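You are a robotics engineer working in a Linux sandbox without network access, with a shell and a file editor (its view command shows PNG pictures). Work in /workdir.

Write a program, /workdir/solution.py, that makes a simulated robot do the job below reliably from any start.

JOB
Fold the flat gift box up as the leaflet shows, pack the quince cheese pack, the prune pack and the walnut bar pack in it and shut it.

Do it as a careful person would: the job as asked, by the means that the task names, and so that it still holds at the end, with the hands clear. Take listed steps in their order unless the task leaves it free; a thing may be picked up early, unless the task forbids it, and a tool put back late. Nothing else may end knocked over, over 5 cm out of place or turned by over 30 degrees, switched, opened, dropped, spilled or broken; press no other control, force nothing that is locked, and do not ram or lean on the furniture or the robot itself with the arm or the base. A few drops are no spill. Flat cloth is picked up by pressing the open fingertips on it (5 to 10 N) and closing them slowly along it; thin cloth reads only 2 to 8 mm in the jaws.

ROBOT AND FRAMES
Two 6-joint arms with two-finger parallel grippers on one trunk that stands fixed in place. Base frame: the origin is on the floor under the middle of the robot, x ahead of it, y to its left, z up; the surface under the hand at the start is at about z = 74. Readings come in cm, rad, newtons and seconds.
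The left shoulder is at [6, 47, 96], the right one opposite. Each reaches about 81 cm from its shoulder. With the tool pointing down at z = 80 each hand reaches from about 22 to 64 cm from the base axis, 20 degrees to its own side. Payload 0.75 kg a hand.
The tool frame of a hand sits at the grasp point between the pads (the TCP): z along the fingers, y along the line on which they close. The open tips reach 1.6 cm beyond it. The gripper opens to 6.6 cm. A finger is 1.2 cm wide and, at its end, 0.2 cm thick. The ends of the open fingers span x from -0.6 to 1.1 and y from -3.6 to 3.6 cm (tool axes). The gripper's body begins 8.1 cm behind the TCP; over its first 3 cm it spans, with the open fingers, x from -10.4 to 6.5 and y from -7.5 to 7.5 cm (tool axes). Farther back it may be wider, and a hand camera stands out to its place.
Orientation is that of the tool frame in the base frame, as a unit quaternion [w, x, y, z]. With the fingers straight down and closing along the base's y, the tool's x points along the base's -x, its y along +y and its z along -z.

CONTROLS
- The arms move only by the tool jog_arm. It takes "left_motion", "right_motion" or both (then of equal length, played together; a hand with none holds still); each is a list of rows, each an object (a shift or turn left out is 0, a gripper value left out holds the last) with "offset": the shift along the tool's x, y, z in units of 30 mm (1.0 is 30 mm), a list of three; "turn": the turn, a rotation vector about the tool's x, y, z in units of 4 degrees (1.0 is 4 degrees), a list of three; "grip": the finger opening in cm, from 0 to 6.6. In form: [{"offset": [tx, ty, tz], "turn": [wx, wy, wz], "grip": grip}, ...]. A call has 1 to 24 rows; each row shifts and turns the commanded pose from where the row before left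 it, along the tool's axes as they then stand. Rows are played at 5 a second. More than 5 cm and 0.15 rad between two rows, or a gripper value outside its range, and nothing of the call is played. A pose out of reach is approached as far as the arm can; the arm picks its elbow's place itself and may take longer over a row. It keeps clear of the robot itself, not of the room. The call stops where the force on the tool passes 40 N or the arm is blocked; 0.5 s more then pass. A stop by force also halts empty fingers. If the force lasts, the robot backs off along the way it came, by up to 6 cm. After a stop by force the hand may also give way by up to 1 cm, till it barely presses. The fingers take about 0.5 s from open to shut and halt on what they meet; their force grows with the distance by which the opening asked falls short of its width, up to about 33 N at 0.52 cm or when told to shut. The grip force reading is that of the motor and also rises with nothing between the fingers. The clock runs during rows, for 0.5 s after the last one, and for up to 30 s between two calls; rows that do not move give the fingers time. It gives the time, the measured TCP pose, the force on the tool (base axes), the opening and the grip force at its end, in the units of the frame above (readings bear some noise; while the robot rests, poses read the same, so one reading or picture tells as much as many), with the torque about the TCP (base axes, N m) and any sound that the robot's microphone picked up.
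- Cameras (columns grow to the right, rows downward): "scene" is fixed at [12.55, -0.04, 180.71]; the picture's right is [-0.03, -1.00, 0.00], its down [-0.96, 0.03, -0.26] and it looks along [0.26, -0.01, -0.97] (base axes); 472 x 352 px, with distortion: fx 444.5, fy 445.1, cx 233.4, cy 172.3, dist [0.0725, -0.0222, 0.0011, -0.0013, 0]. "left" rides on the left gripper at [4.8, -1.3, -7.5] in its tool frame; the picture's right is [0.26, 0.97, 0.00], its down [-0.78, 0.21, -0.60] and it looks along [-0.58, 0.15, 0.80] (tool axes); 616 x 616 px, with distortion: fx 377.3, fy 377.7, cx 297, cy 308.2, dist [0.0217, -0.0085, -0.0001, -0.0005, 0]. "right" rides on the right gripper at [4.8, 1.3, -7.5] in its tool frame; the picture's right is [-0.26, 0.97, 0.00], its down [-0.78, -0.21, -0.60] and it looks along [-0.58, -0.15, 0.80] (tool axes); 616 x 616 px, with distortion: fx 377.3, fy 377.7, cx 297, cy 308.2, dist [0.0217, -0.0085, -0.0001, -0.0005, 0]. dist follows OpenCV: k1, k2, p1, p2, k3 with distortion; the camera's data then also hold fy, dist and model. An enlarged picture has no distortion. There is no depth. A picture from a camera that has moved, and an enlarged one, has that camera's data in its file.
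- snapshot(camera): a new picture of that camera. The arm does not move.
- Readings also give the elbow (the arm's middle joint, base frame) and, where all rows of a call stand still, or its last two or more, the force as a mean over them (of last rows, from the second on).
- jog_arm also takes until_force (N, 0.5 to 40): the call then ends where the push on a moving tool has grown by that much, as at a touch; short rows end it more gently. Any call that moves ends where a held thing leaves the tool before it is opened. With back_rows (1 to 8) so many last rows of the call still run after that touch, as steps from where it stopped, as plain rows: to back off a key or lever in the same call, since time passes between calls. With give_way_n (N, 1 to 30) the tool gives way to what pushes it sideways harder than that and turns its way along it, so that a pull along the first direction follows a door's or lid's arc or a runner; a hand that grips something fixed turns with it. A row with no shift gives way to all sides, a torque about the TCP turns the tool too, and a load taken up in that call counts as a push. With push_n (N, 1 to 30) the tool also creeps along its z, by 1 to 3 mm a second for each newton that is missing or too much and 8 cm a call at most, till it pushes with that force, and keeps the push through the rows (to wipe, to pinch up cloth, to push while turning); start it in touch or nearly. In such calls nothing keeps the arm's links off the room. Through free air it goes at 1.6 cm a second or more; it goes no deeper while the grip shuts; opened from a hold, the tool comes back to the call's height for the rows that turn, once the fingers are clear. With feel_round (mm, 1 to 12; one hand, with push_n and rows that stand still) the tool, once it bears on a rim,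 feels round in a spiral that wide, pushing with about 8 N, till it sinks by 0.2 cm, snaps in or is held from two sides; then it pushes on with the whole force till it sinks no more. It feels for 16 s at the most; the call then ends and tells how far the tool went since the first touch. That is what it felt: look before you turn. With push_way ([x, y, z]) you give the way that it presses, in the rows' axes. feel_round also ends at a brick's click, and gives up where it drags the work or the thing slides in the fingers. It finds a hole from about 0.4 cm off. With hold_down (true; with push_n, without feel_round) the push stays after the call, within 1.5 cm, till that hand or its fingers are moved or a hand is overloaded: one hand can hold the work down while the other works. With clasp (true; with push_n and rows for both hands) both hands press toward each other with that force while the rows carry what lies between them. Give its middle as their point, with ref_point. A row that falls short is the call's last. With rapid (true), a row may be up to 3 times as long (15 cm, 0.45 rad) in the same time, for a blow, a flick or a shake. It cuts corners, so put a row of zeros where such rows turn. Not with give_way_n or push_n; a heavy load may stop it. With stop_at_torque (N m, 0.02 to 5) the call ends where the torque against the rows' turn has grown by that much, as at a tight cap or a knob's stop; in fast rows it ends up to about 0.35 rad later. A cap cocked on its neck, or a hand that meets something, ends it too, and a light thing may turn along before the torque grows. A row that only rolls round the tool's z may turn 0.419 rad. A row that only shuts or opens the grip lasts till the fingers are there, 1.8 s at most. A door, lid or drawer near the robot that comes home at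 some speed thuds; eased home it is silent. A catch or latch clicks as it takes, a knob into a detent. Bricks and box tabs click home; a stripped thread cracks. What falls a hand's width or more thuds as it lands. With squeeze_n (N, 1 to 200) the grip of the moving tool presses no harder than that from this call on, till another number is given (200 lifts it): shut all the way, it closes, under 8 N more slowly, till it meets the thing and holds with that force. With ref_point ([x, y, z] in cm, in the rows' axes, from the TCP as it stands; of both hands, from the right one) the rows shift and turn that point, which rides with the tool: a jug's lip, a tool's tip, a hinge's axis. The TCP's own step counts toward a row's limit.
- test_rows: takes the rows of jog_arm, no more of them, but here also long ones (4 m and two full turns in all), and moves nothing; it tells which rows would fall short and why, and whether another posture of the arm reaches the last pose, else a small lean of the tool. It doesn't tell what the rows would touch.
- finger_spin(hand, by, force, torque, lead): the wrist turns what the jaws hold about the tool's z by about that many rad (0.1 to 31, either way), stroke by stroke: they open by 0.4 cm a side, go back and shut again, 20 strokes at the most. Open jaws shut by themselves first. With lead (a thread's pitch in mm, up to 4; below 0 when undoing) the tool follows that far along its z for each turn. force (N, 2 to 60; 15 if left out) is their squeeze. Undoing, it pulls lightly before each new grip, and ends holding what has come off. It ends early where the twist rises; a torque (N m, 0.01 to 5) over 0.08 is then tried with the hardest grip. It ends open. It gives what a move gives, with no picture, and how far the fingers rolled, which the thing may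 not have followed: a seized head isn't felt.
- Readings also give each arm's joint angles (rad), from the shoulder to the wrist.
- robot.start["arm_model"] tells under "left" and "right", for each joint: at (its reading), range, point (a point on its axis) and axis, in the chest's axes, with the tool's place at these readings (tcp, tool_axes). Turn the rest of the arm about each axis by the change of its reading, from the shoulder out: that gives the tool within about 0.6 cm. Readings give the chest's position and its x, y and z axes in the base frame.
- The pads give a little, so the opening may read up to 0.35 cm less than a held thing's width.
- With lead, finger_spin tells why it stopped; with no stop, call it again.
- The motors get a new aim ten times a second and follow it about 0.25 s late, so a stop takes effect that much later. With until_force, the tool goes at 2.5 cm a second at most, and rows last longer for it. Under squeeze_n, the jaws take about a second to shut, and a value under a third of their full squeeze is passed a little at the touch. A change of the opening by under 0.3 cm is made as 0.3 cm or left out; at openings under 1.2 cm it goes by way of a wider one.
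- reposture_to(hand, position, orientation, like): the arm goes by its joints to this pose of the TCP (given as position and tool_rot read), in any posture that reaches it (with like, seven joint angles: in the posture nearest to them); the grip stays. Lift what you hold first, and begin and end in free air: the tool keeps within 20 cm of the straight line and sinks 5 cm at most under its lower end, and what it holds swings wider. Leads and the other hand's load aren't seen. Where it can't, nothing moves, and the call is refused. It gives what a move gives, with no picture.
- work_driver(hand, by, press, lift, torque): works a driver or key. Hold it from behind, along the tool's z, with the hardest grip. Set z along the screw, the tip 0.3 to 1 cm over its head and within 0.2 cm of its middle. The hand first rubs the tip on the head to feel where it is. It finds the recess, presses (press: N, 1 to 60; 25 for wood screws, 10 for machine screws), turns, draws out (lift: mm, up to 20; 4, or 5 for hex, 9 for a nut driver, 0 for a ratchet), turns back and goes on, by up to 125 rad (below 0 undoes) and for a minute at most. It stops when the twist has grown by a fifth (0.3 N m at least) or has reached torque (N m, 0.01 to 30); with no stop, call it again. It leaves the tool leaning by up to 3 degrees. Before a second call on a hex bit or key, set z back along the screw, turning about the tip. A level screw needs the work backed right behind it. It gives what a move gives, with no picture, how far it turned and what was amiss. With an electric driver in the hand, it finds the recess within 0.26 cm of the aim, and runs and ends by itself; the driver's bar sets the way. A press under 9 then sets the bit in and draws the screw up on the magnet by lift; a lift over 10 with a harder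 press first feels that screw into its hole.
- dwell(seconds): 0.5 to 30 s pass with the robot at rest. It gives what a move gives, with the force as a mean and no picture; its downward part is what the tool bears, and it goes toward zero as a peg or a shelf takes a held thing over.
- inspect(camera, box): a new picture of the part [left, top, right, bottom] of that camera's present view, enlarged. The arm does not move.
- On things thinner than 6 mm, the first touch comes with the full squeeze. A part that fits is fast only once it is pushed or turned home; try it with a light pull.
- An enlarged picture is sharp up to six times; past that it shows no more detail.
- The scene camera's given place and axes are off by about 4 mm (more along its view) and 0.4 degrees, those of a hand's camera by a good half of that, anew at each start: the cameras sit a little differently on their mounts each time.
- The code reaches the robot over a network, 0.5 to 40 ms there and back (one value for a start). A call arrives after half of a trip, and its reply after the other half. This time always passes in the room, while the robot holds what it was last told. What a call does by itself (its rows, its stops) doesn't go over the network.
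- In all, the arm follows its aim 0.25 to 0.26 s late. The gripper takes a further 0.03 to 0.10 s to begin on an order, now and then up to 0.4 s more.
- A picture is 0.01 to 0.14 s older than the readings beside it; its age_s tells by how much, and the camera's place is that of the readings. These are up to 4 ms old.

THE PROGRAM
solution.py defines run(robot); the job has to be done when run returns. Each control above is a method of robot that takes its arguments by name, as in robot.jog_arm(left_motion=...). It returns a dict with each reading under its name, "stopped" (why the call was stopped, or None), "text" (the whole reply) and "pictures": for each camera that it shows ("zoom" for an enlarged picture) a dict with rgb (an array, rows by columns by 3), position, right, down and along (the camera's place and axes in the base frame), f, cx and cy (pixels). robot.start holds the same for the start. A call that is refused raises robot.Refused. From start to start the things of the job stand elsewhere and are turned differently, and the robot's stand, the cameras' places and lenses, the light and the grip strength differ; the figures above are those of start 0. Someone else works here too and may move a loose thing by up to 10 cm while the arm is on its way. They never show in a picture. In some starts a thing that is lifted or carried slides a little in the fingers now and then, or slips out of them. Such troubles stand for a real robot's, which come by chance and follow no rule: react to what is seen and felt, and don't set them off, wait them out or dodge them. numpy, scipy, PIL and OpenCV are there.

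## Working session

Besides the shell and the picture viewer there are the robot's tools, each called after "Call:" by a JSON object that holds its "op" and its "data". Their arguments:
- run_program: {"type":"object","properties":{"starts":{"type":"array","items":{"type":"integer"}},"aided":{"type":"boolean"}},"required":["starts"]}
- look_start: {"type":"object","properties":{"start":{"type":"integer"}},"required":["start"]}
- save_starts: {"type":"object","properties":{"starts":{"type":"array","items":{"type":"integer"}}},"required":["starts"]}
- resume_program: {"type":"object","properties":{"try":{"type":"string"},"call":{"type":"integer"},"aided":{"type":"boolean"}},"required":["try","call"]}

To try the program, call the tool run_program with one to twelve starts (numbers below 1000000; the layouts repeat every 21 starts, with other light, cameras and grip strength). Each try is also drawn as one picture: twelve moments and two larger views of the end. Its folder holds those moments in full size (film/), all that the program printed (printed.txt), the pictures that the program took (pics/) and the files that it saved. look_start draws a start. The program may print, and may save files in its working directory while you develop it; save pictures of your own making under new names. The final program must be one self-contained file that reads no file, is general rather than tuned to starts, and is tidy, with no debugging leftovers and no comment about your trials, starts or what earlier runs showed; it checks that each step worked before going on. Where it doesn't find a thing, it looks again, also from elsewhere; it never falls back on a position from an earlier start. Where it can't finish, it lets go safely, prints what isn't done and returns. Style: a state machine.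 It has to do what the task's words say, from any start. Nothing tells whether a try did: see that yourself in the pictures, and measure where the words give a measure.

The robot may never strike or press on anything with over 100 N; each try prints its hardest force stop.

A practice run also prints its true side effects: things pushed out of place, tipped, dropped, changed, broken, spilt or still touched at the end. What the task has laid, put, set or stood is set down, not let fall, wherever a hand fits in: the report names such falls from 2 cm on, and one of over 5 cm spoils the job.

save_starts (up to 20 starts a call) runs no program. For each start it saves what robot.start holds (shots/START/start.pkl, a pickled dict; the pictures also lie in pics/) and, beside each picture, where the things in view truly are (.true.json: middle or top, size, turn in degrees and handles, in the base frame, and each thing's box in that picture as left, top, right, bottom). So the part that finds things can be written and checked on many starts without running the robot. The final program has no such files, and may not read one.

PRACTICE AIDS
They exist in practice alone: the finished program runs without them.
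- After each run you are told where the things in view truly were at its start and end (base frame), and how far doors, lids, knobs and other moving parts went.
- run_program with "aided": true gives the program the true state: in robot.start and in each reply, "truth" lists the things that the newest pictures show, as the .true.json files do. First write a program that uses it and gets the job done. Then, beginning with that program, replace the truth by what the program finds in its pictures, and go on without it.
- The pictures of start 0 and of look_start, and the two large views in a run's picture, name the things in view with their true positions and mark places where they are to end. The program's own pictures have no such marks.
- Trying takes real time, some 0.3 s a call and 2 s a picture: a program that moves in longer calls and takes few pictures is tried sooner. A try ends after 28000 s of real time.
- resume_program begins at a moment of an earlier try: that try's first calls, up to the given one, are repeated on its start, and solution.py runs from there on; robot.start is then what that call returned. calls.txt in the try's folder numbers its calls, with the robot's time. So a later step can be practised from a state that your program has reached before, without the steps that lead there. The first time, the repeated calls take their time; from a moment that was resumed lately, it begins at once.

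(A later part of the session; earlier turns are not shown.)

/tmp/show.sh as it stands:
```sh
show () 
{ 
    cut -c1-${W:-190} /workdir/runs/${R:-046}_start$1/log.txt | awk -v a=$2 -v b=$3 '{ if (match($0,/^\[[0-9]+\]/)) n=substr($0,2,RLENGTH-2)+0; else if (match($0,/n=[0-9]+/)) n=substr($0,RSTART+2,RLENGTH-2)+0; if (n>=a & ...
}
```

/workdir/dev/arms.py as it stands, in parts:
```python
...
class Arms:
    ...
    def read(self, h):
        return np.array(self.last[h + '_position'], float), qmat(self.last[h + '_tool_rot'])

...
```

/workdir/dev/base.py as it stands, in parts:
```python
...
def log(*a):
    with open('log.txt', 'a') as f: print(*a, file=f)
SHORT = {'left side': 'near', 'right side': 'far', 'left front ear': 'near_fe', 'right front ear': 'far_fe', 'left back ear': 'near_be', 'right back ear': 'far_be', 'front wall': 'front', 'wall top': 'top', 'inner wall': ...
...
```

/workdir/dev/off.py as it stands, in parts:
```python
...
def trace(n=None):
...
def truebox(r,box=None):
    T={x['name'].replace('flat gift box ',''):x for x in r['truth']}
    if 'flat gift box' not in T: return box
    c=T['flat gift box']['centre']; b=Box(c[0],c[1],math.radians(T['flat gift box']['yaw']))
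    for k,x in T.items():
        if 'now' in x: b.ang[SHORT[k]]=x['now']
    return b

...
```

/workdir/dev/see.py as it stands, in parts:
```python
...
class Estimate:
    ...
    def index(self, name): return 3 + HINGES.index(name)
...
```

```bash
cd /workdir/runs; cat > /tmp/pr.py <<'E'
import sys,glob,re
for d in sorted(glob.glob(f'/workdir/runs/{sys.argv[1]}_start*')):
    L=open(d+'/log.txt').read().split('\n'); st=None
    for i,l in enumerate(L):
        if l.startswith('=='): st=l.split()[1]
        if st in ('sides','front_up') and re.match(r'\[\d+\] down l',l) or st=='front_up' and re.match(r'\[\d+\] down r',l):
            bear=[x for x in L[max(0,i-8):i] if ' bear ' in x]
            b=re.search(r'sent (\d+) idle (-?\d+) .:(\[.*?\]).*F=(\[.*?\])',bear[-1])
            g=lambda x: re.sub(r' g=[\d.]+| near_.e\??=-?\d+| far_.e\??=-?\d+','',x)
            nxt=[g(x) for x in L[i+1:i+4] if re.match(r'\[\d+\] (in|up|more)|  STOP',x)]
            dn=re.search(r':(\[.*?\]) e=.* F=(\[.*?\])',l)
            print(d[-7:].lstrip('_').replace('start','s'),f'sent{b[1]} {b[4]} dn{dn[1]}{dn[2]} |',' | '.join(re.sub(r'(l|r):\[.*?\] ','',x)[:110] for x in nxt))
E
python3 /tmp/pr.py 049 | cut -c1-260
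```

```text
s1 sent11 [-1,-3,26] dn[14.0,2.9,-0.0][6,-2,14] | [113] in e=[-0.2,0.5,0.1] F=[25,-6,-2] e=[-0.3,0.3,0.4] F=[-14,-12,27]  box=38.2,6.2,6 | [114] up e=[0.3,1.4,-0.7] F=[22,-4,2] far=46 box=37.7,6.7,8
s1 sent12 [-5,-3,25] dn[-14.5,-5.9,0.3][-4,8,19] | [137] in e=[0.0,0.1,-0.1] F=[-16,3,8] e=[-0.3,0.0,0.3] F=[0,-2,26]   | [138] up e=[-0.9,0.2,-0.8] F=[-11,-3,-2] near=46 box=37.7,6.8,9 | [139] more e=[2.1,0.5,-0.1] F=[-4,-4,-3] near=84 
s1 sent8 [-3,6,25] dn[-0.2,-20.7,0.1][-9,-12,23] | [246] in e=[-0.2,-0.1,0.1] F=[-6,15,25] e=[0.0,-0.2,0.0] F=[-6,-23,8]  box=34.6,3.3,0 | [247] up e=[0.2,0.3,0.5] F=[-2,-10,5] inner=61 top=10 box=34.7,3.4,0
s10 sent11 [-4,-6,25] dn[-14.5,-2.7,-0.2][2,-6,12] | [71] in e=[0.1,0.2,-0.0] F=[-20,8,11] e=[-0.3,-0.1,0.1] F=[11,4,22]   | [72] up e=[2.8,1.4,-0.5] F=[-4,6,-1] near=6 box=41.2,3.7,1
s10 sent11 [-6,-6,25] dn[-14.5,-5.7,-0.3][-3,5,12] | [101] in e=[0.2,0.2,0.0] F=[-22,15,10] e=[-0.2,-0.0,0.1] F=[4,-1,22]   | [102] up e=[-0.0,0.1,-0.6] F=[-11,6,-1] near=57 box=41.5,3.9,1
s10 sent11 [-1,-6,25] dn[14.1,-2.8,-0.2][6,-6,11] | [143] in e=[-0.2,0.5,0.0] F=[24,-6,0] e=[-0.1,0.4,0.1] F=[-10,-10,25]  box=34.0,8.4,3 | [144] up e=[0.4,1.5,-0.7] F=[22,-8,1] far=46 box=33.3,8.8,5
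s10 sent11 [-8,8,26] dn[-0.3,-20.5,0.1][-3,-7,24] | [272] in e=[0.0,0.2,-0.0] F=[-3,11,23] e=[-0.1,-0.1,0.0] F=[-10,-26,15]  box=37.0,4.1,-1 | [273] up e=[0.0,0.4,0.5] F=[-3,-11,4] inner=58 top=12 box=37.1,4.2,-1
s11 sent12 [-5,-10,27] dn[14.1,5.8,-0.0][-3,2,13] |   STOP 84 stopped in row 2 (right hand): the force on the tool passed its limit at 40 N (the readings are from
s11 sent12 [-2,-4,27] dn[-14.6,-2.9,0.1][-5,9,15] | [120] in e=[0.0,0.1,-0.0] F=[-21,14,10] e=[-0.1,-0.1,0.4] F=[6,-1,27]   | [121] up e=[-1.0,0.2,-0.9] F=[-16,7,1] near=44 box=40.9,3.5,-2 | [122] more e=[2.2,0.7,-0.2] F=[-8,3,-3] near=85 
s11 sent11 [-9,-14,29] dn[14.1,-3.0,0.0][-3,3,13] | [163] in e=[-0.3,0.5,0.1] F=[16,2,-1] e=[0.1,0.1,0.4] F=[-12,-11,28]  box=34.5,7.8,5 | [164] up e=[0.6,1.7,-0.9] F=[22,-6,0] far=43 box=33.9,8.2,8 | [165] more e=[0.2,1.7,-0.6] F=[21,-4,2] far=48 
s11 sent10 [-1,4,23] dn[-0.3,-20.7,0.2][-7,-10,28] | [287] in e=[-0.1,0.4,0.1] F=[-5,13,24] e=[-0.1,-0.1,0.0] F=[-10,-26,15]  box=37.1,4.3,4 | [288] up e=[0.1,-1.2,-0.5] F=[-7,-19,7] inner=32 top=16 box=37.2,4.4,5 | [289] more e=[0.1,1.1,0.8] F=[-1,-8,2] inner
s12 sent12 [1,-1,27] dn[-14.5,-2.8,0.2][-1,-2,13] | [71] in e=[0.1,0.1,0.0] F=[-18,7,9] e=[-0.4,-0.0,0.2] F=[4,1,23]   | [72] up e=[-0.8,0.2,-0.8] F=[-15,6,0] near=45 box=40.3,3.4,2 | [73] more e=[0.9,0.1,0.4] F=[-10,3,5] near=68 
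s12 sent17 [0,-2,28] dn[14.3,5.9,0.2][3,0,16] | [114] in e=[-0.3,0.4,0.0] F=[27,-5,-4] e=[-0.3,0.0,0.2] F=[-5,-4,33]  box=34.2,6.2,8 | [115] up e=[-0.1,0.9,-0.2] F=[18,-4,2] far=55 box=34.0,6.5,9
s12 sent11 [-3,5,25] dn[-0.2,-20.5,0.0][0,-2,15] | [245] in e=[-0.3,0.4,0.1] F=[-2,9,28] e=[-0.1,-0.0,0.0] F=[-7,-22,7]   | [246] up e=[-0.4,0.5,0.2] F=[-4,-9,2] front=11 inner=32 top=18 box=37.5,3.7,3
s16 sent11 [-9,-8,27] dn[-14.7,-5.5,-0.6][-2,-1,11] | [104] in e=[-0.6,0.3,0.0] F=[-25,21,12] e=[-0.1,0.0,0.0] F=[5,1,22]  box=39.8,3.9,6 | [105] up e=[3.1,1.5,-0.9] F=[-2,2,-4]  
s16 sent12 [-5,-6,27] dn[-14.6,-2.5,-0.7][-1,0,6] | [131] in e=[-0.4,0.4,-0.0] F=[-23,14,10] e=[-0.2,-0.1,0.0] F=[2,-3,25]   | [132] up e=[2.9,1.5,-0.7] F=[-1,2,-5]  box=40.0,4.3,5
s16 sent16 [-5,-5,31] dn[-14.6,-5.6,0.0][0,-1,15] | [159] in e=[0.3,0.3,0.0] F=[-21,12,12] e=[-0.3,-0.2,0.0] F=[8,3,27]  box=40.4,4.6,5 | [160] up e=[-1.3,0.3,-1.3] F=[-13,0,-3] near=36 box=40.5,4.6,5 | [161] more e=[1.4,0.3,0.6] F=[-8,1,5] near=75 
s16 sent15 [-1,-4,27] dn[14.5,6.4,-0.0][0,2,13] | [187] in e=[-0.2,0.9,0.0] F=[28,-5,-3] e=[-0.4,0.4,0.1] F=[-5,-4,30]  box=40.6,5.2,5 | [188] up e=[0.2,1.4,-0.4] F=[22,-3,2] far=52 box=40.4,5.4,7
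s16 sent11 [-5,5,25] dn[-0.6,-20.7,-0.0][-7,-10,26] |   STOP 302 stopped in row 4 (right hand): the force on the tool passed its limit at 40 N (the readings are fro
s16 sent10 [-4,6,24] dn[-0.3,-20.5,0.0][-2,-4,18] | [322] in e=[-0.2,0.1,-0.0] F=[-2,8,26] e=[-0.1,-0.2,0.0] F=[-8,-23,9]  box=36.5,1.7,1 | [323] up e=[0.1,0.0,0.4] F=[-1,-11,5] inner=51 top=15 box=36.6,1.8,1
s18 sent12 [0,-2,26] dn[-14.5,-2.7,-0.1][-3,5,12] | [74] in e=[0.2,0.2,0.0] F=[-14,2,8] e=[-0.2,-0.1,0.1] F=[0,-3,25]   | [75] up e=[-0.9,0.2,-0.9] F=[-13,5,-1] near=44 box=40.4,3.4,1 | [76] more e=[0.9,0.2,0.4] F=[-10,4,4] near=68 
s18 sent12 [-8,-12,26] dn[14.0,3.2,-0.1][0,1,12] | [118] in e=[-0.2,0.7,0.0] F=[27,-9,-2] e=[-0.4,0.2,0.1] F=[-10,-10,27]  box=35.1,4.2,0 | [119] up e=[0.2,1.6,-0.6] F=[20,-5,2] far=48 box=34.7,4.7,2
s18 sent8 [-1,3,24] dn[-0.1,-20.4,-0.0][-1,-3,18] | [266] in e=[-0.1,0.5,-0.1] F=[-5,12,24] e=[0.1,0.1,0.1] F=[-6,-23,8] front=0  | [267] up e=[-0.2,0.2,-0.3] F=[-2,-9,-1] front=20 inner=13 top=14 box=37.1,4.0,3
s4 sent15 [-2,-1,29] dn[14.3,6.0,0.2][7,-4,14] |   STOP 89 stopped in row 2 (right hand): the force on the tool passed its limit at 40 N (the readings are from
s4 sent14 [0,4,25] dn[14.3,6.0,0.2][6,-3,14] | [112] in e=[-0.5,0.5,0.1] F=[28,-9,-2] e=[-0.9,0.2,0.1] F=[-7,-2,26] front=1 box=36.3,8.0,-3 | [113] up e=[-0.3,0.9,-0.4] F=[20,-6,2] far=50 box=35.9,8.3,-2
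s4 sent12 [-6,-8,25] dn[-14.4,0.3,0.2][-8,14,21] | [154] in e=[0.1,0.2,0.0] F=[-20,11,10] e=[-0.3,0.0,-0.0] F=[10,5,20]   | [155] up e=[-0.6,0.1,-0.5] F=[-12,4,0] near=51 box=40.3,4.3,4
s4 sent8 [-4,8,25] dn[-0.3,-20.6,-0.1][1,-2,13] | [273] in e=[0.0,0.1,0.2] F=[-6,15,27] e=[-0.2,0.2,0.0] F=[-9,-23,6]   | [274] up e=[-0.0,0.3,0.4] F=[-3,-10,1] inner=50 near=85 top=15 box=35.4,3.8,-1
s5 sent14 [0,-2,26] dn[14.1,6.0,-0.2][-6,6,11] | [68] in e=[-0.4,0.3,0.0] F=[26,-7,-3] e=[-0.6,0.3,-0.1] F=[-6,5,24]  box=37.6,7.5,-2 | [69] up e=[-0.3,0.8,-0.3] F=[21,-6,3] far=52 box=37.1,7.8,-1
s5 sent13 [-4,-6,26] dn[-14.5,0.4,-0.0][-3,3,12] | [108] in e=[0.1,0.3,-0.0] F=[-19,9,9] e=[-0.1,0.2,-0.0] F=[6,3,19]   | [109] up e=[-0.7,0.2,-0.5] F=[-12,1,0] near=50 box=40.2,4.3,4
s5 sent14 [0,0,29] dn[-0.2,-20.5,-0.1][-2,-6,17] |   STOP 227 stopped in row 2 (right hand): the force on the tool passed its limit at 40 N (the readings are fro
s5 sent11 [-1,1,25] dn[-0.3,-20.8,-0.1][-9,-10,16] | [248] in e=[-0.4,0.3,-0.1] F=[-6,14,26] e=[-0.1,-0.1,0.1] F=[-12,-28,10]   | [249] up e=[0.2,0.1,0.4] F=[-1,-11,5] inner=53 top=14 box=35.4,4.5,2
s6 sent12 [-10,-13,25] dn[-15.0,0.3,-0.2][-5,8,11] | [65] in e=[0.2,0.1,0.0] F=[-22,16,11] e=[-0.3,-0.2,0.1] F=[1,-9,25]   | [66] up e=[0.2,-0.0,-0.1] F=[-12,8,2] near=55 box=41.1,8.1,-19
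s6 sent14 [0,-2,28] dn[14.1,-2.9,-0.2][10,-8,11] | [108] in e=[-0.4,0.7,0.0] F=[19,-4,-2] e=[-0.5,0.0,0.0] F=[-8,-5,28] near=82 box=35.3,9.2,-2 | [109] up e=[-3.6,-0.9,-2.2] F=[14,-14,-5]  box=35.2,9.4,-1
s6 sent13 [-3,-7,28] dn[14.1,-5.9,-0.2][-7,7,10] | [155] in e=[-0.3,0.6,-0.0] F=[20,0,-2] e=[-0.1,0.2,-0.0] F=[-11,-6,28]  box=33.1,8.1,6 | [156] up e=[0.3,1.2,-0.5] F=[23,-8,2] far=49 box=32.6,8.3,8
s6 sent12 [-6,9,26] dn[-0.4,-20.6,-0.1][-8,-7,17] | [301] in e=[-0.1,-0.1,0.0] F=[-4,12,25] e=[-0.1,-0.1,0.0] F=[-14,-28,11]   | [302] up e=[0.1,-0.0,0.3] F=[-3,-12,6] inner=50 top=14 box=38.2,3.5,2
s7 sent14 [-5,-10,27] dn[14.3,3.1,-0.1][6,-3,13] | [79] in e=[-0.3,0.6,-0.0] F=[21,-3,-3] e=[0.2,-0.0,0.1] F=[-9,-8,31]  box=34.2,5.4,3 | [80] up e=[0.2,1.3,-0.6] F=[22,-6,2] far=49 box=33.9,5.8,5
s7 sent12 [-3,-4,25] dn[-14.6,-5.7,-0.1][-1,-3,14] | [122] in e=[-0.1,0.2,0.0] F=[-19,6,10] e=[0.1,-0.2,0.0] F=[6,1,22]   | [123] up e=[-1.0,0.2,-0.6] F=[-14,2,-1] near=48  | [124] more e=[1.5,0.1,0.7] F=[-8,1,5] near=80 
s7 sent11 [-1,1,26] dn[-0.0,-20.6,-0.0][-2,-4,16] | [254] in e=[-0.4,0.2,-0.0] F=[-6,14,30] e=[0.1,0.2,0.0] F=[-4,-19,7]   | [255] up e=[0.2,-0.4,0.0] F=[-3,-15,6] inner=33 top=23 box=34.0,4.7,4
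s8 sent12 [-4,-4,25] dn[-14.6,-5.7,0.1][0,-3,14] | [73] in e=[0.1,0.3,-0.0] F=[-18,8,10] e=[-0.6,0.2,0.0] F=[4,2,24]   | [74] up e=[3.1,1.5,-0.9] F=[-3,3,-4] near=4 box=39.7,4.6,7
s8 sent14 [0,-3,27] dn[-14.6,-5.9,0.1][1,-4,15] | [101] in e=[0.2,0.2,-0.0] F=[-18,3,8] e=[-0.3,-0.1,-0.0] F=[4,1,25]   | [102] up e=[-0.0,0.3,-0.7] F=[-8,-2,-2] near=58 box=39.9,4.6,7
s8 sent15 [2,-1,28] dn[14.2,6.0,-0.1][4,-2,13] | [126] in e=[-0.3,0.4,0.1] F=[28,-7,-3] e=[-0.4,0.2,0.0] F=[-10,-8,29]  box=40.1,5.2,7 | [127] up e=[0.2,1.2,-0.5] F=[20,-4,2] far=49 box=39.8,5.6,8
s8 sent8 [-3,7,22] dn[-0.2,-20.7,-0.1][-4,-7,17] | [239] in e=[-0.3,0.2,-0.0] F=[-6,14,23] e=[0.0,-0.1,0.0] F=[-5,-22,9]  box=35.4,3.9,2 | [240] up e=[0.2,0.3,0.5] F=[-4,-10,5] inner=56 top=13 
s9 sent14 [1,-1,26] dn[-14.7,-5.8,0.0][-8,10,14] | [68] in e=[0.0,0.1,-0.0] F=[-20,15,12] e=[-0.4,0.1,0.1] F=[4,-1,22]   | [69] up e=[1.8,1.2,-0.2] F=[-8,8,3] near=6 box=46.8,7.9,-15
s9 sent15 [1,0,28] dn[-14.5,-3.0,-0.0][-6,8,12] | [96] in e=[0.5,-0.1,0.0] F=[-20,14,8] e=[0.0,-0.2,0.1] F=[11,1,22]  box=47.5,7.8,-15 | [97] up e=[0.7,0.3,-0.4] F=[-13,9,5] near=63 box=47.6,7.7,-15
s9 sent12 [-1,-6,27] dn[14.0,-3.2,-0.1][6,-6,13] | [138] in e=[-0.6,0.4,0.1] F=[21,-8,0] e=[-0.3,0.3,0.1] F=[-9,-5,25]  box=35.6,11.3,-3 | [139] up e=[-3.3,-0.7,-2.2] F=[13,-12,-5]  box=35.6,11.5,-2
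s9 sent14 [-2,-5,27] dn[14.1,-6.1,-0.1][8,-6,12] | [167] in e=[-2.0,-0.5,0.1] F=[17,-5,2] e=[2.0,-0.4,0.0] F=[-3,-2,22] near=86 box=33.2,11.6,2 | [168] up e=[-3.7,-0.7,-2.4] F=[11,-13,-6]  box=32.1,11.5,3
s9 sent12 [-5,-9,26] dn[14.0,-5.9,-0.1][0,0,12] | [215] in e=[-0.4,0.6,0.1] F=[25,-5,0] e=[0.0,0.1,0.1] F=[-10,-7,25]  box=34.3,10.1,3 | [216] up e=[-3.9,-0.7,-2.2] F=[12,-11,-5] box=33.7,10.5,7
s9 sent13 [-2,-8,29] dn[14.2,-5.8,-0.1][5,-5,12] | [261] in e=[-1.4,0.2,0.1] F=[20,-6,0] e=[2.0,-0.5,0.1] F=[-5,-4,24] far=1 box=32.7,10.0,2 | [262] up e=[-3.7,-0.5,-2.3] F=[12,-13,-6] far=0 box=30.1,9.8,6
s9 sent15 [-4,-7,27] dn[13.8,-6.0,-0.1][4,-3,13] | [325] in e=[-0.3,0.7,0.1] F=[28,-7,-2] e=[-0.1,0.1,0.0] F=[-14,-10,31]  box=33.4,10.4,4 | [326] up e=[-3.9,-0.4,-2.1] F=[12,-13,-5]  box=32.7,10.9,8
```

```bash
. /tmp/show.sh; export R=049 W=170; (show 6 289 375; echo; show 12 233 311;  echo; show 8 252 371) | sed 's/WRONG/W/' | grep -v "choose\|bear\|place" | cut -c1-170
```

```text
[289] look s 0.85 411 d=[-0.1,0.4,0.1]  near_be=93 near?=86 box=37.9,3.7,2
== ears n=289 t=599 real=966
== front_up n=289 t=599 real=966
[291] look l 0.65 58 d=[-0.1,0.4,0.0]   
[296] look r* 0.88 58 d=[0.4,0.3,-0.1]   
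[298] look r 0.85 42 d=[0.3,0.4,-0.1]   box=38.1,3.4,2
[299] down r:[-0.4,-20.6,-0.1] e=[-0.4,-0.2,-0.2] F=[-8,-7,17] g=6.59  
[301] in l:[-0.7,1.2,0.7] e=[-0.1,-0.1,0.0] F=[-4,12,25] g=2.56 r:[-0.1,-19.8,-0.1] e=[-0.1,-0.1,0.0] F=[-14,-28,11] g=6.62  
[302] up r:[0.1,-17.0,4.5] e=[0.1,-0.0,0.3] F=[-3,-12,6] g=6.59 inner=50 top=14 box=38.2,3.5,2
[304] look r 0.64 48 d=[0.2,0.4,0.7] W {top: 0/4, inner: 25/22} inner=22 top=4 box=38.2,3.4,2
[305] under r:[-0.2,-15.9,3.1] e=[-0.2,-0.3,-0.3] F=[-1,-2,-7] g=3.02 front=5 inner=32 top=8 box=38.3,3.4,2
[307] shut r:[-0.0,-16.3,2.8] e=[-0.0,0.3,0.2] F=[-2,2,3] g=0.18 front=7 inner=35 top=10 box=38.2,3.3,2
[308] front up r:[-0.3,-9.7,8.2] e=[-0.3,-0.8,-0.7] F=[-13,-18,-2] g=0.18 front=86 inner=7 top=1 box=38.1,3.1,1
[314] look s 0.88 435 d=[0.1,0.4,0.7]  front=47 inner=18 top=4 
== front_top n=314 t=650 real=1052
[316] look l* 0.58 56 d=[0.0,0.4,0.7]   
[322] look r* 0.52 27 d=[0.2,0.6,0.8]   
[324] look r* 0.58 23 d=[0.3,0.2,0.6]   
[328] shut r:[0.0,-12.8,3.9] e=[0.0,-0.2,-0.1] F=[-4,-3,0] g=0.22 front=46 inner=16 top=3 
[329] top r:[0.1,-13.2,3.5] e=[0.1,0.2,0.4] F=[-8,-8,7] g=0.29 front=39 inner=31 top=18 
[330] top r:[0.0,-13.7,2.4] e=[0.0,0.2,0.4] F=[-8,-13,6] g=0.29 front=22 inner=34 top=66 
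[333] look r 0.82 42 d=[0.3,0.3,0.8] W {top: 45/37, inner: 15/22} front=34 inner=22 top=37 
== front_roll n=333 t=680 real=1107
[336] upright r:[-0.2,-5.6,6.4] e=[-0.2,-0.2,-0.4] F=[-7,-8,4] g=5.04 front=88 inner=28 far_fe=93 top=50 
[337] bend r:[-0.1,-6.2,2.9] e=[-0.1,-0.0,0.2] F=[-7,-7,8] g=3.53 inner=89 far_fe=89 far=85 
[338] low r:[-0.1,-7.5,1.0] e=[-0.1,0.1,0.4] F=[-5,-7,8] g=3.38 inner=98 far=86 
  STOP 339 stopped in row 8 (right hand): the held thing left the tool; the commanded pose is now the measured one
[341] squeeze 90.5/59.2/120.2 r:[-0.1,-8.4,2.4] e=[-0.1,0.4,0.1] F=[10,16,-11] g=0.83 front=90 inner=120 near_fe=90 near=88 far_be=93 far_fe=90 far=88 top=59 box=38.3,3.1
[342] pushed 8 90.5/60.7/118.8 19.5 r:[-0.1,-8.4,2.3] e=[-0.1,0.4,1.4] F=[-3,-3,25] g=0.83 inner=119 top=61 
[344] squeeze 90.5/58.6/119.6 r:[0.1,-8.3,3.2] e=[0.1,0.5,0.9] F=[3,6,-2] g=0.86 inner=120 top=59 box=38.4,3.2,1
[345] pushed 11 90.4/61.4/118.2 9.1 r:[-0.0,-8.4,1.1] e=[-0.0,0.4,0.2] F=[2,3,13] g=0.9 inner=118 far_be=92 top=61 box=38.3,3.2,1
[347] squeeze 90.5/59.0/119.8 r:[0.1,-8.3,3.2] e=[0.1,0.5,0.9] F=[5,7,0] g=0.86 inner=120 top=59 box=38.4,3.2,1
[348] pushed 6 90.5/60.7/118.8 11.2 r:[0.4,-8.3,2.1] e=[0.4,0.5,1.2] F=[0,2,16] g=0.86 inner=119 top=61 box=38.5,3.2,1
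[350] squeeze 90.5/59.9/119.6 r:[0.1,-8.3,3.3] e=[0.1,0.5,1.0] F=[1,3,-1] g=0.79 inner=120 far_be=91 top=60 
[351] pushed 14 90.4/62.7/116.9 11.9 r:[0.1,-8.4,1.3] e=[0.1,0.4,0.4] F=[-2,-1,15] g=0.9 inner=117 top=63 
[353] squeeze 90.5/58.6/120.0 r:[0.1,-8.4,3.1] e=[0.1,0.5,0.8] F=[7,10,-1] g=0.86 inner=120 top=59 box=38.6,3.2,2
[354] pushed 9 90.5/60.9/118.6 12.4 r:[0.2,-8.4,1.5] e=[0.2,0.4,0.6] F=[1,2,16] g=0.9 inner=119 top=61 box=38.6,3.2,1
[356] rolled 52.2/37.9/71.5 r:[0.4,-8.6,8.4] e=[0.4,0.2,0.9] F=[0,-1,-5] g=3.06 front=52 inner=72 near_fe=89 near=86 far_fe=88 far=83 top=38 box=38.6,3.1,1
SETBACK front_roll 356 the tabs have not clicked
[364] look s 0.92 511 d=[0.0,0.3,0.8] W {top: 46/38, inner: 63/71} inner=71 
== front_roll n=364 t=754 real=1251
[366] look l* 0.59 63 d=[-0.0,0.3,0.8] W {top: 46/38, inner: 62/71}  
[371] look r* 0.52 64 d=[0.2,0.3,0.7] W {top: 46/38, inner: 62/71}  box=38.8,2.9,1
[373] upright r:[0.2,-5.7,4.7] e=[0.2,-0.2,0.7] F=[-10,-12,14] g=4.93 front=75 inner=77 near_fe=92 near=88 far_fe=113 far=92 top=40 box=38.8,2.8,1
[374] bend r:[0.3,-6.3,4.5] e=[0.3,0.6,2.3] F=[-12,-13,21] g=4.21 front=83 inner=120 near_fe=89 near=86 far_fe=114 top=-7 
SETBACK front_roll 374 the inner wall has caught on the ears

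[233] look s 0.91 439 d=[-0.1,0.2,0.4] W {near: 88/85} near_be=92 near?=85 
== ears n=233 t=517 real=807
== front_up n=233 t=517 real=807
[235] look l 0.62 28 d=[-0.1,0.2,0.4] W {near: 88/85}  
[240] look r 0.83 54 d=[-0.0,0.2,0.4] W {near: 88/85}  
[242] look r 0.87 45 d=[-0.1,0.2,0.1] W {near: 88/85}  
[243] down r:[-0.2,-20.5,0.0] e=[-0.2,-0.1,-0.0] F=[0,-2,15] g=6.5  
[245] in l:[-0.3,5.5,0.6] e=[-0.3,0.4,0.1] F=[-2,9,28] g=2.55 r:[-0.1,-19.7,0.0] e=[-0.1,-0.0,0.0] F=[-7,-22,7] g=6.6  
[246] up r:[-0.4,-16.6,4.5] e=[-0.4,0.5,0.2] F=[-4,-9,2] g=6.6 front=11 inner=32 top=18 box=37.5,3.7,3
[248] look r 0.63 49 d=[-0.2,0.1,1.1] W {near: 88/85, top: -0/6, inner: 21/14} front=0 inner=14 top=6 
[249] under r:[0.0,-16.0,3.1] e=[0.0,-0.5,-0.3] F=[-2,-3,-7] g=3.02 front=7 inner=21 top=12 
[251] shut r:[0.3,-16.3,2.9] e=[0.3,0.4,0.4] F=[2,6,3] g=0.2 front=8 inner=29 top=15 box=37.5,3.6,3
[252] front up r:[0.1,-9.9,8.3] e=[0.1,-1.0,-0.5] F=[-11,-16,-2] g=0.2 back=1 front=84 inner=6 top=4 box=37.4,3.3,2 tilt 1
[258] look s 0.92 456 d=[-0.1,0.3,-0.3] W {near: 88/85, top: 3/7, inner: 16/13} back=0 front=46 inner=13 top=7 box=37.5,3.3,3
== front_top n=258 t=568 real=888
[260] look l 0.66 32 d=[-0.1,0.3,-0.3] W {near: 88/85, top: 3/7, inner: 16/13}  
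[264] look r* 0.54 42 d=[-0.1,0.3,0.7] W {near: 88/85, top: 3/7, inner: 16/13}  box=37.5,3.2,2
[266] look r* 0.45 19 d=[-0.1,0.3,0.7] W {near: 88/85, top: 3/7, inner: 16/13}  
[269] shut r:[-0.0,-12.7,3.9] e=[-0.0,0.0,0.0] F=[-4,-6,5] g=0.23 front=48 inner=10 top=6 box=37.6,3.2,2
[270] top r:[0.1,-13.3,3.5] e=[0.1,0.2,0.4] F=[-8,-8,7] g=0.28 front=40 inner=15 top=32 
[271] top r:[0.0,-13.9,2.6] e=[0.0,0.0,0.6] F=[-9,-15,9] g=0.3 front=27 inner=20 top=76 
[274] look r* 0.60 31 d=[0.3,0.3,1.1] W {near: 88/85, front: 36/41, inner: 16/10} front=41 inner=10 top=45 
== front_roll n=274 t=597 real=940
[278] upright r:[-0.1,-5.8,6.5] e=[-0.1,-0.4,-0.4] F=[-8,-9,3] g=5.0 front=87 inner=19 near_fe=91 far_fe=93 top=60 
[279] bend r:[-0.0,-6.6,2.6] e=[-0.0,-0.4,-0.1] F=[-8,-9,6] g=3.27 front=88 inner=47 near_fe=90 near=90 far_fe=90 far=90 top=97 
[280] low r:[0.3,-7.8,1.0] e=[0.3,-0.2,0.4] F=[-9,-14,8] g=3.33 front=89 inner=54 
  STOP 281 stopped in row 2 (right hand): the held thing left the tool; the commanded pose is now the measured one
[283] squeeze 89.4/71.2/102.8 r:[0.5,-8.9,2.7] e=[0.5,-0.1,0.4] F=[11,14,-8] g=1.3 back=6 inner=103 near=89 far=89 top=71 box=37.8,2.9,3 tilt 6
SETBACK front_roll 283 the inner wall has not rolled in
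[291] look s 0.77 396 d=[-0.0,0.2,-0.1] W {far: 84/89, top: 45/71, inner: 62/103} back=0 box=37.8,2.9,3
== front_roll n=291 t=632 real=987
[293] look l* 0.35 12 d=[-0.0,0.2,-0.1] W {far: 84/89, top: 45/71, inner: 62/103}  
[297] wiped l:[3.1,-1.2,0.7] e=[0.9,0.0,0.3] F=[-10,10,5] g=2.58 r:[-9.8,-42.3,26.1] e=[-0.0,-0.0,-0.2] F=[1,-1,2] g=6.58 front=51 inner=58 near_fe=88 near=85 far_fe=88 f
[298] dragged l:[2.8,-1.1,0.7] e=[0.6,0.2,0.3] F=[10,-12,-4] g=2.55 r:[-9.8,-42.3,26.1] e=[-0.1,-0.0,-0.2] F=[-1,0,2] g=6.58  box=39.8,2.2,4
[301] look s 0.73 374 d=[-0.1,0.2,0.1] W {near: 88/85, front: 91/51, top: 45/54, inner: 62/58}  box=39.7,2.2,4
[304] look l* 0.43 48 d=[-0.2,0.2,0.1] W {near: 88/85, front: 91/51, top: 45/54, inner: 62/58}  
[308] look r* 0.03 3 d=[-0.3,0.4,0.1] W {near: 88/85, front: 91/51, top: 45/54, inner: 62/58}  box=39.8,2.0,4
[309] look s 0.76 266 d=[-0.2,0.3,0.2] W {near: 88/85, front: 91/51, top: 45/54, inner: 62/58}  
  STOP 310 stopped in row 7 (right hand): F 40 N 

[252] look s 0.78 315 d=[-0.5,-0.1,0.9] W {inner: 17/21} front=47 inner=21 top=1 box=35.4,3.9,1
== front_top n=252 t=553 real=871
[254] look l 0.71 32 d=[-0.5,-0.1,0.9] W {inner: 17/21}  
[259] look r 0.61 38 d=[-0.5,-0.1,0.9] W {inner: 17/21}  
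[261] look r* 0.50 19 d=[-0.5,-0.1,1.0] W {inner: 17/21}  
[263] shut r:[-0.1,-12.5,4.1] e=[-0.1,0.1,0.1] F=[-4,-6,7] g=0.26 front=51 inner=14 
[264] top r:[-0.1,-13.1,3.6] e=[-0.1,0.3,0.4] F=[-7,-8,7] g=0.41 front=44 inner=29 top=15 box=35.4,3.9,2
[265] top r:[-0.1,-13.9,2.4] e=[-0.1,-0.0,0.5] F=[-8,-12,8] g=0.41 front=26 inner=32 top=68 
[268] look r 0.83 43 d=[-0.4,-0.1,0.1] W {top: 45/39, inner: 16/20} front=38 inner=20 top=39 
== front_roll n=268 t=580 real=916
[271] upright r:[-0.2,-5.6,6.5] e=[-0.2,-0.3,-0.4] F=[-6,-8,5] g=5.22 front=84 inner=32 top=52 box=35.4,3.8,2
[272] bend r:[-0.1,-6.4,2.6] e=[-0.1,-0.3,-0.1] F=[0,2,4] g=3.29 front=88 inner=72 near=87 far=87 top=71 
[273] low r:[0.0,-7.8,0.9] e=[0.0,-0.2,0.3] F=[-7,-12,5] g=3.37 near=88 far=88 top=79 
  STOP 274 stopped in row 2 (right hand): the held thing left the tool; the commanded pose is now the measured one
[276] squeeze 89.9/72.0/108.2 r:[0.5,-8.9,2.7] e=[0.5,-0.1,0.4] F=[9,11,-8] g=0.93 back=6 front=90 inner=108 near_fe=90 far_be=93 far_fe=90 top=72 box=35.8,3.7,2 tilt 6
[277] pushed 8 89.9/71.9/108.2 7.5 r:[0.0,-9.3,0.7] e=[0.0,-0.5,-0.2] F=[-5,-6,10] g=0.89 back=0 box=35.6,3.4,1
[279] squeeze 89.9/71.5/108.6 r:[0.4,-8.8,3.1] e=[0.4,-0.0,0.8] F=[3,3,0] g=0.85 inner=109 box=35.7,3.9,1
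[280] pushed 11 89.7/77.5/102.8 9.3 r:[0.3,-9.0,1.0] e=[0.3,-0.2,0.1] F=[2,4,13] g=0.93 inner=103 near_be=92 near=89 far=89 top=78 box=35.6,3.8,1
[282] squeeze 89.8/75.7/104.5 r:[0.4,-8.9,3.2] e=[0.4,-0.0,0.9] F=[5,7,0] g=0.85 inner=104 top=76 box=35.6,3.9,1
[283] pushed 6 89.8/75.4/104.8 5.3 r:[0.3,-9.0,1.3] e=[0.3,-0.2,0.4] F=[0,-1,9] g=0.93 inner=105 top=75 box=35.6,3.8,1
[285] squeeze 89.8/75.2/105.1 r:[0.4,-8.8,3.3] e=[0.4,-0.0,1.0] F=[3,4,1] g=0.85  box=35.7,3.9,1
[286] pushed 14 89.7/77.8/102.6 11.5 r:[0.4,-8.9,1.2] e=[0.4,-0.1,0.3] F=[3,3,15] g=0.89 inner=103 far_be=92 top=78 
[288] squeeze 89.8/75.6/104.7 r:[0.4,-8.9,3.1] e=[0.4,-0.0,0.8] F=[4,5,0] g=0.85 inner=105 top=76 
[289] pushed 9 89.7/77.5/102.8 9.1 r:[0.3,-8.9,1.1] e=[0.3,-0.1,0.2] F=[2,3,13] g=0.93 inner=103 top=78 
[291] rolled 89.7/75.0/103.9 r:[0.4,-8.7,8.4] e=[0.4,0.1,0.9] F=[0,0,-5] g=3.0 inner=104 far=88 top=75 box=35.6,3.7,1
SETBACK front_roll 291 the tabs have not clicked
[300] look s 0.61 266 d=[-0.5,-0.1,0.3] W {far: 84/88, top: 45/75, inner: 62/104} near?=88 
== front_roll n=300 t=638 real=1012
[302] look l* 0.26 31 d=[-0.4,-0.1,0.3] W {far: 84/88, top: 46/75, inner: 63/104}  
[303] look s* 0.55 175 d=[-0.5,-0.1,0.4] W {far: 84/88, top: 46/75, inner: 63/104}  
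[307] look r 0.64 66 d=[-0.6,0.0,0.4] W {far: 84/88, top: 46/75, inner: 63/104}  box=35.8,3.5,1
[309] low r:[-0.1,-7.8,0.6] e=[-0.1,-0.1,-0.0] F=[-8,-11,4] g=3.44  
[311] squeeze 89.8/74.3/105.9 r:[-0.0,-9.0,2.1] e=[-0.0,-0.2,-0.2] F=[8,11,0] g=0.85 inner=106 near=89 top=74 
[312] pushed 8 89.8/75.3/104.9 7.4 r:[-0.2,-9.1,0.1] e=[-0.2,-0.3,-0.8] F=[2,3,11] g=0.89 inner=105 far=89 top=75 box=35.8,3.4,1
[314] squeeze 90.0/73.8/106.4 r:[0.1,-9.1,2.2] e=[0.1,-0.3,-0.1] F=[3,2,0] g=0.85 inner=106 near=88 far=88 top=74 box=35.9,3.4,1
[315] pushed 11 89.9/78.6/101.8 11.0 r:[-0.1,-9.2,0.1] e=[-0.1,-0.4,-0.8] F=[3,4,16] g=0.89 inner=102 near=89 far=89 top=79 box=35.9,3.3,1
[317] squeeze 90.4/76.9/103.5 r:[0.1,-9.2,1.9] e=[0.1,-0.4,-0.4] F=[3,3,1] g=0.85 inner=104 top=77 
[318] pushed 6 89.7/76.3/104.0 5.9 r:[0.0,-9.2,0.3] e=[0.0,-0.4,-0.6] F=[-1,-1,8] g=0.93 top=76 
[320] squeeze 90.1/74.8/105.5 r:[-0.0,-9.2,2.1] e=[-0.0,-0.4,-0.2] F=[5,8,0] g=0.85 inner=106 top=75 
[321] pushed 14 89.9/78.1/102.3 11.3 r:[-0.1,-9.3,0.1] e=[-0.1,-0.5,-0.8] F=[0,2,16] g=0.89 inner=102 top=78 box=35.9,3.2,1
[323] squeeze 90.1/75.8/104.5 r:[-0.1,-9.2,2.0] e=[-0.1,-0.4,-0.3] F=[-1,-1,0] g=0.85 inner=104 top=76 
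[324] pushed 9 90.0/77.6/102.8 8.9 r:[-0.2,-9.4,0.1] e=[-0.2,-0.6,-0.8] F=[2,3,13] g=0.89 inner=103 top=78 box=35.9,3.1,1
[326] rolled 89.6/76.1/102.9 r:[0.1,-9.0,7.4] e=[0.1,-0.2,-0.1] F=[0,0,-6] g=3.0 top=76 box=35.9,3.2,1
SETBACK front_roll 326 the tabs have not clicked
[335] look s 0.65 282 d=[-0.7,-0.1,-0.1] W {far: 84/89, top: 45/76, inner: 62/103}  
== front_roll n=335 t=698 real=1114
[337] look l* 0.28 34 d=[-0.7,-0.1,-0.2] W {far: 84/89, top: 45/76, inner: 62/103}  
[338] look s* 0.58 187 d=[-0.7,-0.1,-0.2] W {far: 84/89, top: 45/76, inner: 62/103}  
[343] look r 0.62 66 d=[-0.7,-0.0,-0.0] W {far: 84/89, top: 45/76, inner: 62/103}  
[345] low r:[-0.2,-7.8,0.7] e=[-0.2,-0.2,0.1] F=[-7,-11,4] g=3.44  
[347] squeeze 89.9/74.8/105.4 r:[0.0,-9.0,2.2] e=[0.0,-0.2,-0.1] F=[8,10,0] g=0.85 inner=105 top=75 box=35.9,3.0,1
[348] pushed 8 89.7/78.2/102.1 8.0 r:[-0.1,-9.1,0.3] e=[-0.1,-0.3,-0.6] F=[3,6,11] g=0.93 inner=102 top=78 
[350] squeeze 89.8/75.7/104.6 r:[-0.1,-9.1,2.1] e=[-0.1,-0.3,-0.2] F=[3,4,-2] g=0.85 inner=105 top=76 box=36.0,2.9,1
[351] pushed 11 89.7/79.0/101.4 11.5 r:[-0.2,-9.2,0.1] e=[-0.2,-0.4,-0.8] F=[2,2,15] g=0.89 inner=101 top=79 
[353] squeeze 90.1/77.1/103.2 r:[-0.1,-9.1,2.1] e=[-0.1,-0.3,-0.2] F=[8,8,-1] g=0.85 inner=103 top=77 
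[354] pushed 6 89.7/76.9/103.4 6.8 r:[-0.1,-9.2,0.2] e=[-0.1,-0.4,-0.7] F=[1,1,10] g=0.93  box=36.0,2.8,1
[356] squeeze 90.2/76.2/104.1 r:[0.0,-9.2,2.1] e=[0.0,-0.3,-0.2] F=[1,3,0] g=0.85 inner=104 top=76 box=36.0,2.9,1
  SOUND 357 click, click
[357] pushed 14 89.6/80.2/100.3 11.5 r:[-0.1,-9.2,0.1] e=[-0.1,-0.4,-0.8] F=[3,4,14] g=0.89 inner=100 top=80 box=36.0,2.8,1
[358] rolled 89.5/79.0/100.1 r:[0.2,-9.1,7.4] e=[0.2,-0.2,-0.1] F=[3,1,-5] g=3.03 top=79 
[360] look r 0.68 93 d=[-0.5,0.1,0.3]   
[366] seat 90.3/79.4/99.7 r:[0.1,-8.4,5.2] e=[0.1,0.0,-0.3] F=[0,0,16] g=6.59  
[371] look s 0.67 339 d=[-0.5,-0.0,0.3] W {top: 83/80, inner: 95/100} top=80 
== back_up n=371 t=758 real=1229
```

```bash
cd /workdir/dev; cat > /tmp/sd.py <<'E'
exec(open('/workdir/dev/off.py').read())
import re
for d in sorted(glob.glob(f'/workdir/runs/{sys.argv[1]}_start*')):
    name=d.split('/')[-1]; T=trace(name); L=open(d+'/log.txt').read().split('\n')
    marks=[(l.split()[1],int(l.split()[2][2:])) for l in L if l.startswith('==')]
    def angs(n):
        a={}
        for t in T[:n+1]:
            for x in t[2].get('truth') or []:
                if 'now' in x: a[SHORT[x['name'].replace('flat gift box ','')]]=x['now']
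        return a
    out=name[4:]
    for st in ('ears','front_up','front_roll'):
        n=[m[1] for m in marks if m[0]==st]
        if n: a=angs(n[0]); out+=f" {st[:7]}: {a['near']:.0f}/{a['far']:.0f}"
    if n: out+=f" fe {a['near_fe']:.0f}/{a['far_fe']:.0f} top {a['top']:.0f} in {a['inner']:.0f}"
    sq=[re.search(r'(squeeze|pushed \d+) ([\d./]+)',l)[2] for l in L if re.search(r'\] (squeeze|pushed \d+) ',l)]
    print(out,sq[:2])
    for l in L:
        if '] held' in l and not 'wing' in l and int(l[1:l.index(']')])<min([m[1] for m in marks if m[0]=='ears'] or [999]):
            n=int(l[1:l.index(']')]); a=angs(n); i=L.index(l)
            print('      ',l[:62], f"{a['near']:.0f}/{a['far']:.0f}", 'overs',sum('] over' in x for x in L[i-5:i]))
E
python3 /tmp/sd.py 049; cat model.py
```

```text
start1 ears: 87/83 front_u: 87/83 front_r: 87/83 fe 90/89 top 42 in 20 ['89.9/72.2/108.0', '89.6/82.0/98.4']
       [120] held l:[5.6,3.1,2.6] e=[0.6,0.4,0.1] F=[13,-3,1] g=3.72  1/140 overs 1
       [147] held l:[-5.8,-6.7,2.3] e=[-0.8,-0.3,-0.3] F=[-12,8,13] g 147/83 overs 1
start10 ears: 84/81 front_u: 85/82 front_r: 85/82 fe 89/89 top 43 in 18 ['89.9/71.4/108.8', '90.0/77.5/102.9']
       [79] held l:[-4.0,-2.1,1.6] e=[1.0,1.0,-0.9] F=[-4,7,3] g=3.6  5/0 overs 1
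       [108] held l:[-5.4,-6.2,2.2] e=[-0.4,-0.1,-0.2] F=[-8,6,9] g=3 143/0 overs 1
       [150] held l:[5.1,-3.1,2.6] e=[0.1,0.3,0.0] F=[6,-2,2] g=3.64  84/138 overs 1
start11 ears: 86/82 front_u: 88/82 front_r: 88/82 fe 89/89 top 48 in 18 ['89.7/78.0/102.4', '89.6/84.1/96.4']
       [130] held l:[-5.8,-3.3,2.2] e=[-0.8,-0.2,-0.3] F=[-11,6,12] g 147/0 overs 1
       [171] held l:[5.3,-3.1,2.6] e=[0.3,0.3,0.1] F=[7,-1,2] g=3.67  86/139 overs 1
start12 ears: 84/83 front_u: 85/83 front_r: 85/83 fe 90/88 top 45 in 10 ['89.4/71.2/102.8']
       [80] held l:[-5.8,-3.4,2.4] e=[-0.8,-0.3,-0.1] F=[-9,4,10] g=3 142/0 overs 1
       [121] held l:[5.5,6.1,2.8] e=[0.5,0.4,0.3] F=[12,-3,3] g=3.7 f 84/140 overs 1
start16 ears: 86/83 front_u: 87/83 front_r: 87/83 fe 89/90 top 42 in 16 ['90.0/70.0/110.1', '89.6/82.8/97.7']
       [111] held l:[-3.9,-5.2,1.4] e=[1.1,1.1,-1.2] F=[-4,6,3] g=3.5 0/0 overs 1
       [138] held l:[-4.0,-2.2,1.3] e=[1.0,1.0,-1.1] F=[-5,6,2] g=3.5 0/0 overs 1
       [169] held l:[-5.7,-6.6,2.2] e=[-0.7,-0.2,-0.3] F=[-9,4,12] g= 146/0 overs 1
       [196] held l:[5.4,6.3,2.7] e=[0.4,0.6,0.1] F=[13,-2,2] g=3.69  86/140 overs 1
start18 ears: 84/83 front_u: 85/83 front_r: 85/83 fe 89/89 top 49 in 8 ['89.6/79.6/100.8', '89.6/81.6/98.8']
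       [82] held l:[-5.5,-3.3,2.4] e=[-0.5,-0.1,-0.1] F=[-8,4,10] g=3 142/0 overs 1
       [126] held l:[5.5,3.2,2.6] e=[0.5,0.5,0.1] F=[13,-6,1] g=3.76  84/140 overs 1
start4 ears: 85/84 front_u: 86/84 front_r: 85/84 fe 90/89 top 42 in 21 ['89.9/73.2/107.0', '89.6/81.0/99.4']
       [119] held l:[5.4,6.1,2.7] e=[0.4,0.5,0.1] F=[14,-3,4] g=3.74  0/142 overs 1
       [163] held l:[-5.7,-0.5,2.3] e=[-0.7,-0.2,-0.2] F=[-9,5,11] g= 144/84 overs 1
start5 ears: 85/83 front_u: 85/83 front_r: 85/83 fe 89/90 top 41 in 16 ['89.9/72.6/107.6', '89.6/82.7/97.8']
       [75] held l:[5.4,6.1,2.5] e=[0.4,0.5,-0.0] F=[15,-6,1] g=3.74  0/140 overs 1
       [117] held l:[-5.3,-0.6,2.4] e=[-0.3,-0.2,-0.1] F=[-8,3,9] g=3 143/83 overs 1
start6 ears: 82/82 front_u: 86/83 front_r: 86/83 fe 89/89 top 37 in 22 ['90.5/59.2/120.2', '90.5/60.7/118.8']
       [72] held l:[-5.2,-0.2,2.3] e=[-0.2,-0.1,-0.2] F=[-8,6,9] g=3. 145/0 overs 1
       [117] held l:[3.2,-3.4,1.4] e=[-1.8,-0.0,-1.1] F=[6,-5,-3] g=3 82/0 overs 1
       [163] held l:[5.4,-6.1,2.6] e=[0.4,0.3,0.0] F=[10,-4,2] g=3.71 82/139 overs 1
start7 ears: 86/82 front_u: 86/83 front_r: 86/83 fe 90/88 top 45 in 14 ['89.8/73.6/106.7', '89.6/80.4/100.0']
       [86] held l:[5.5,3.2,2.6] e=[0.5,0.6,0.1] F=[12,-4,1] g=3.74 f 0/140 overs 1
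       [130] held l:[-5.6,-6.3,2.2] e=[-0.6,-0.1,-0.3] F=[-10,6,10] g 144/82 overs 1
start8 ears: 85/83 front_u: 85/83 front_r: 85/83 fe 89/89 top 39 in 20 ['89.9/72.0/108.2', '89.9/71.9/108.2']
       [80] held l:[-3.9,-5.1,1.4] e=[1.1,1.2,-1.2] F=[-4,6,2] g=3.51 7/0 overs 1
       [108] held l:[-5.8,-6.5,2.3] e=[-0.8,-0.1,-0.3] F=[-9,4,10] g= 143/0 overs 1
       [133] held l:[5.5,6.0,2.6] e=[0.5,0.4,0.1] F=[13,-3,2] g=3.77  85/140 overs 1
start9 []
       [75] held l:[-4.7,-5.4,1.6] e=[0.3,1.0,-0.9] F=[-6,6,2] g=3.54 8/0 overs 1
       [103] held l:[-5.1,-3.2,2.3] e=[-0.1,0.2,-0.2] F=[-10,6,10] g= 147/0 overs 1
       [146] held l:[3.2,-3.3,1.1] e=[-1.8,0.1,-1.5] F=[5,-6,-5] g=3. 87/-0 overs 1
       [175] held l:[2.9,-6.2,0.6] e=[-2.1,0.2,-1.9] F=[6,-7,-4] g=3. 86/-0 overs 1
       [222] held l:[2.6,-6.1,0.9] e=[-2.4,0.2,-1.7] F=[3,-5,-3] g=3. 86/0 overs 1
       [269] held l:[2.4,-6.1,0.7] e=[-2.6,0.2,-1.9] F=[0,-1,-2] g=3. 86/-0 overs 1
       [334] held l:[2.0,-5.8,0.9] e=[-3.0,0.5,-1.7] F=[2,-2,1] g=3.5 86/-0 overs 1
CARD = 0.3
def _mirror(poly): return [(-x, y) for x, y in poly][::-1]
def _flip(poly): return [(x, -y) for x, y in poly][::-1]
def _sym(half): return list(half) + _mirror(half)
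_SIDE = [(8.65, -8.83), (13.72, -8.83), (13.72, 8.83), (8.65, 8.83)]
_FEAR = [(8.97, -14.72), (12.5, -14.72), (13.5, -12.73), (13.5, -8.83), (8.97, -8.83)]
_BEAR = [(8.97, 8.83), (13.5, 8.83), (13.5, 12.55), (12.5, 14.52), (8.97, 14.52)]
_WING = [(8.25, 14.8), (9.05, 14.97), (9.85, 15.5), (10.65, 16.45), (11.5, 17.8), (12.4, 19.45), (12.4, 28.95), (8.25, 30.55)]
# name: parent, a point of the crease, its axis, outline (anticlockwise, in the flat blank)
PANELS = {
    'base': (None, None, None, _sym([(8.65, -9.16), (8.65, 9.16)])),
    'far': ('base', (8.65, 0), (0, -1), _SIDE),
    'near': ('base', (-8.65, 0), (0, 1), _mirror(_SIDE)),
    'far_fe': ('far', (0, -8.83), (-1, 0), _FEAR),
    'near_fe': ('near', (0, -8.83), (-1, 0), _mirror(_FEAR)),
    'far_be': ('far', (0, 8.83), (1, 0), _BEAR),
    'near_be': ('near', (0, 8.83), (1, 0), _mirror(_BEAR)),
    'front': ('base', (0, -9.16), (-1, 0), _sym([(8.72, -14.26), (8.72, -9.16)])),
    'top': ('front', (0, -14.26), (-1, 0), _sym([(8.35, -14.93), (8.35, -14.26)])),
    'inner': ('top', (0, -14.93), (-1, 0), _sym([(3.0, -19.72), (3.2, -20.04), (6.25, -20.04), (6.45, -19.72), (8.03, -19.72), (8.33, -14.93)])),
    'back': ('base', (0, 9.16), (1, 0), _sym([(8.62, 9.16), (8.62, 14.26)])),
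    'lid': ('back', (0, 14.26), (1, 0), _sym([(8.22, 14.26), (8.22, 31.3)])),
    'far_wing': ('lid', (8.25, 0), (0, -1), _WING),
    'near_wing': ('lid', (-8.25, 0), (0, 1), _mirror(_WING)),
    'flap': ('lid', (0, 31.3), (1, 0), _sym([(7.68, 31.3), (6.5, 35.5)])),
}
def panel_frames(ang):
    """Each panel's (R, t): flat blank coordinates (z = 0 in mid card) to box coordinates."""
    tipped, pivot = Rx(math.radians(ang.get('tilt', 0.0))), np.array([0, -9.31, -CARD / 2])
    out = {'base': (tipped, pivot - tipped @ pivot)}
    for n, (par, pt, ax, _) in PANELS.items():
        if par is None: continue
        a = math.radians(ang.get(n, 0.0)); c = np.array([pt[0], pt[1], 0.0])
        Q = Rx(a * ax[0]) if ax[0] else Ry(a * ax[1])
        R, t = out[par]
        out[n] = (R @ Q, t + R @ (c - Q @ c))
    return out
```

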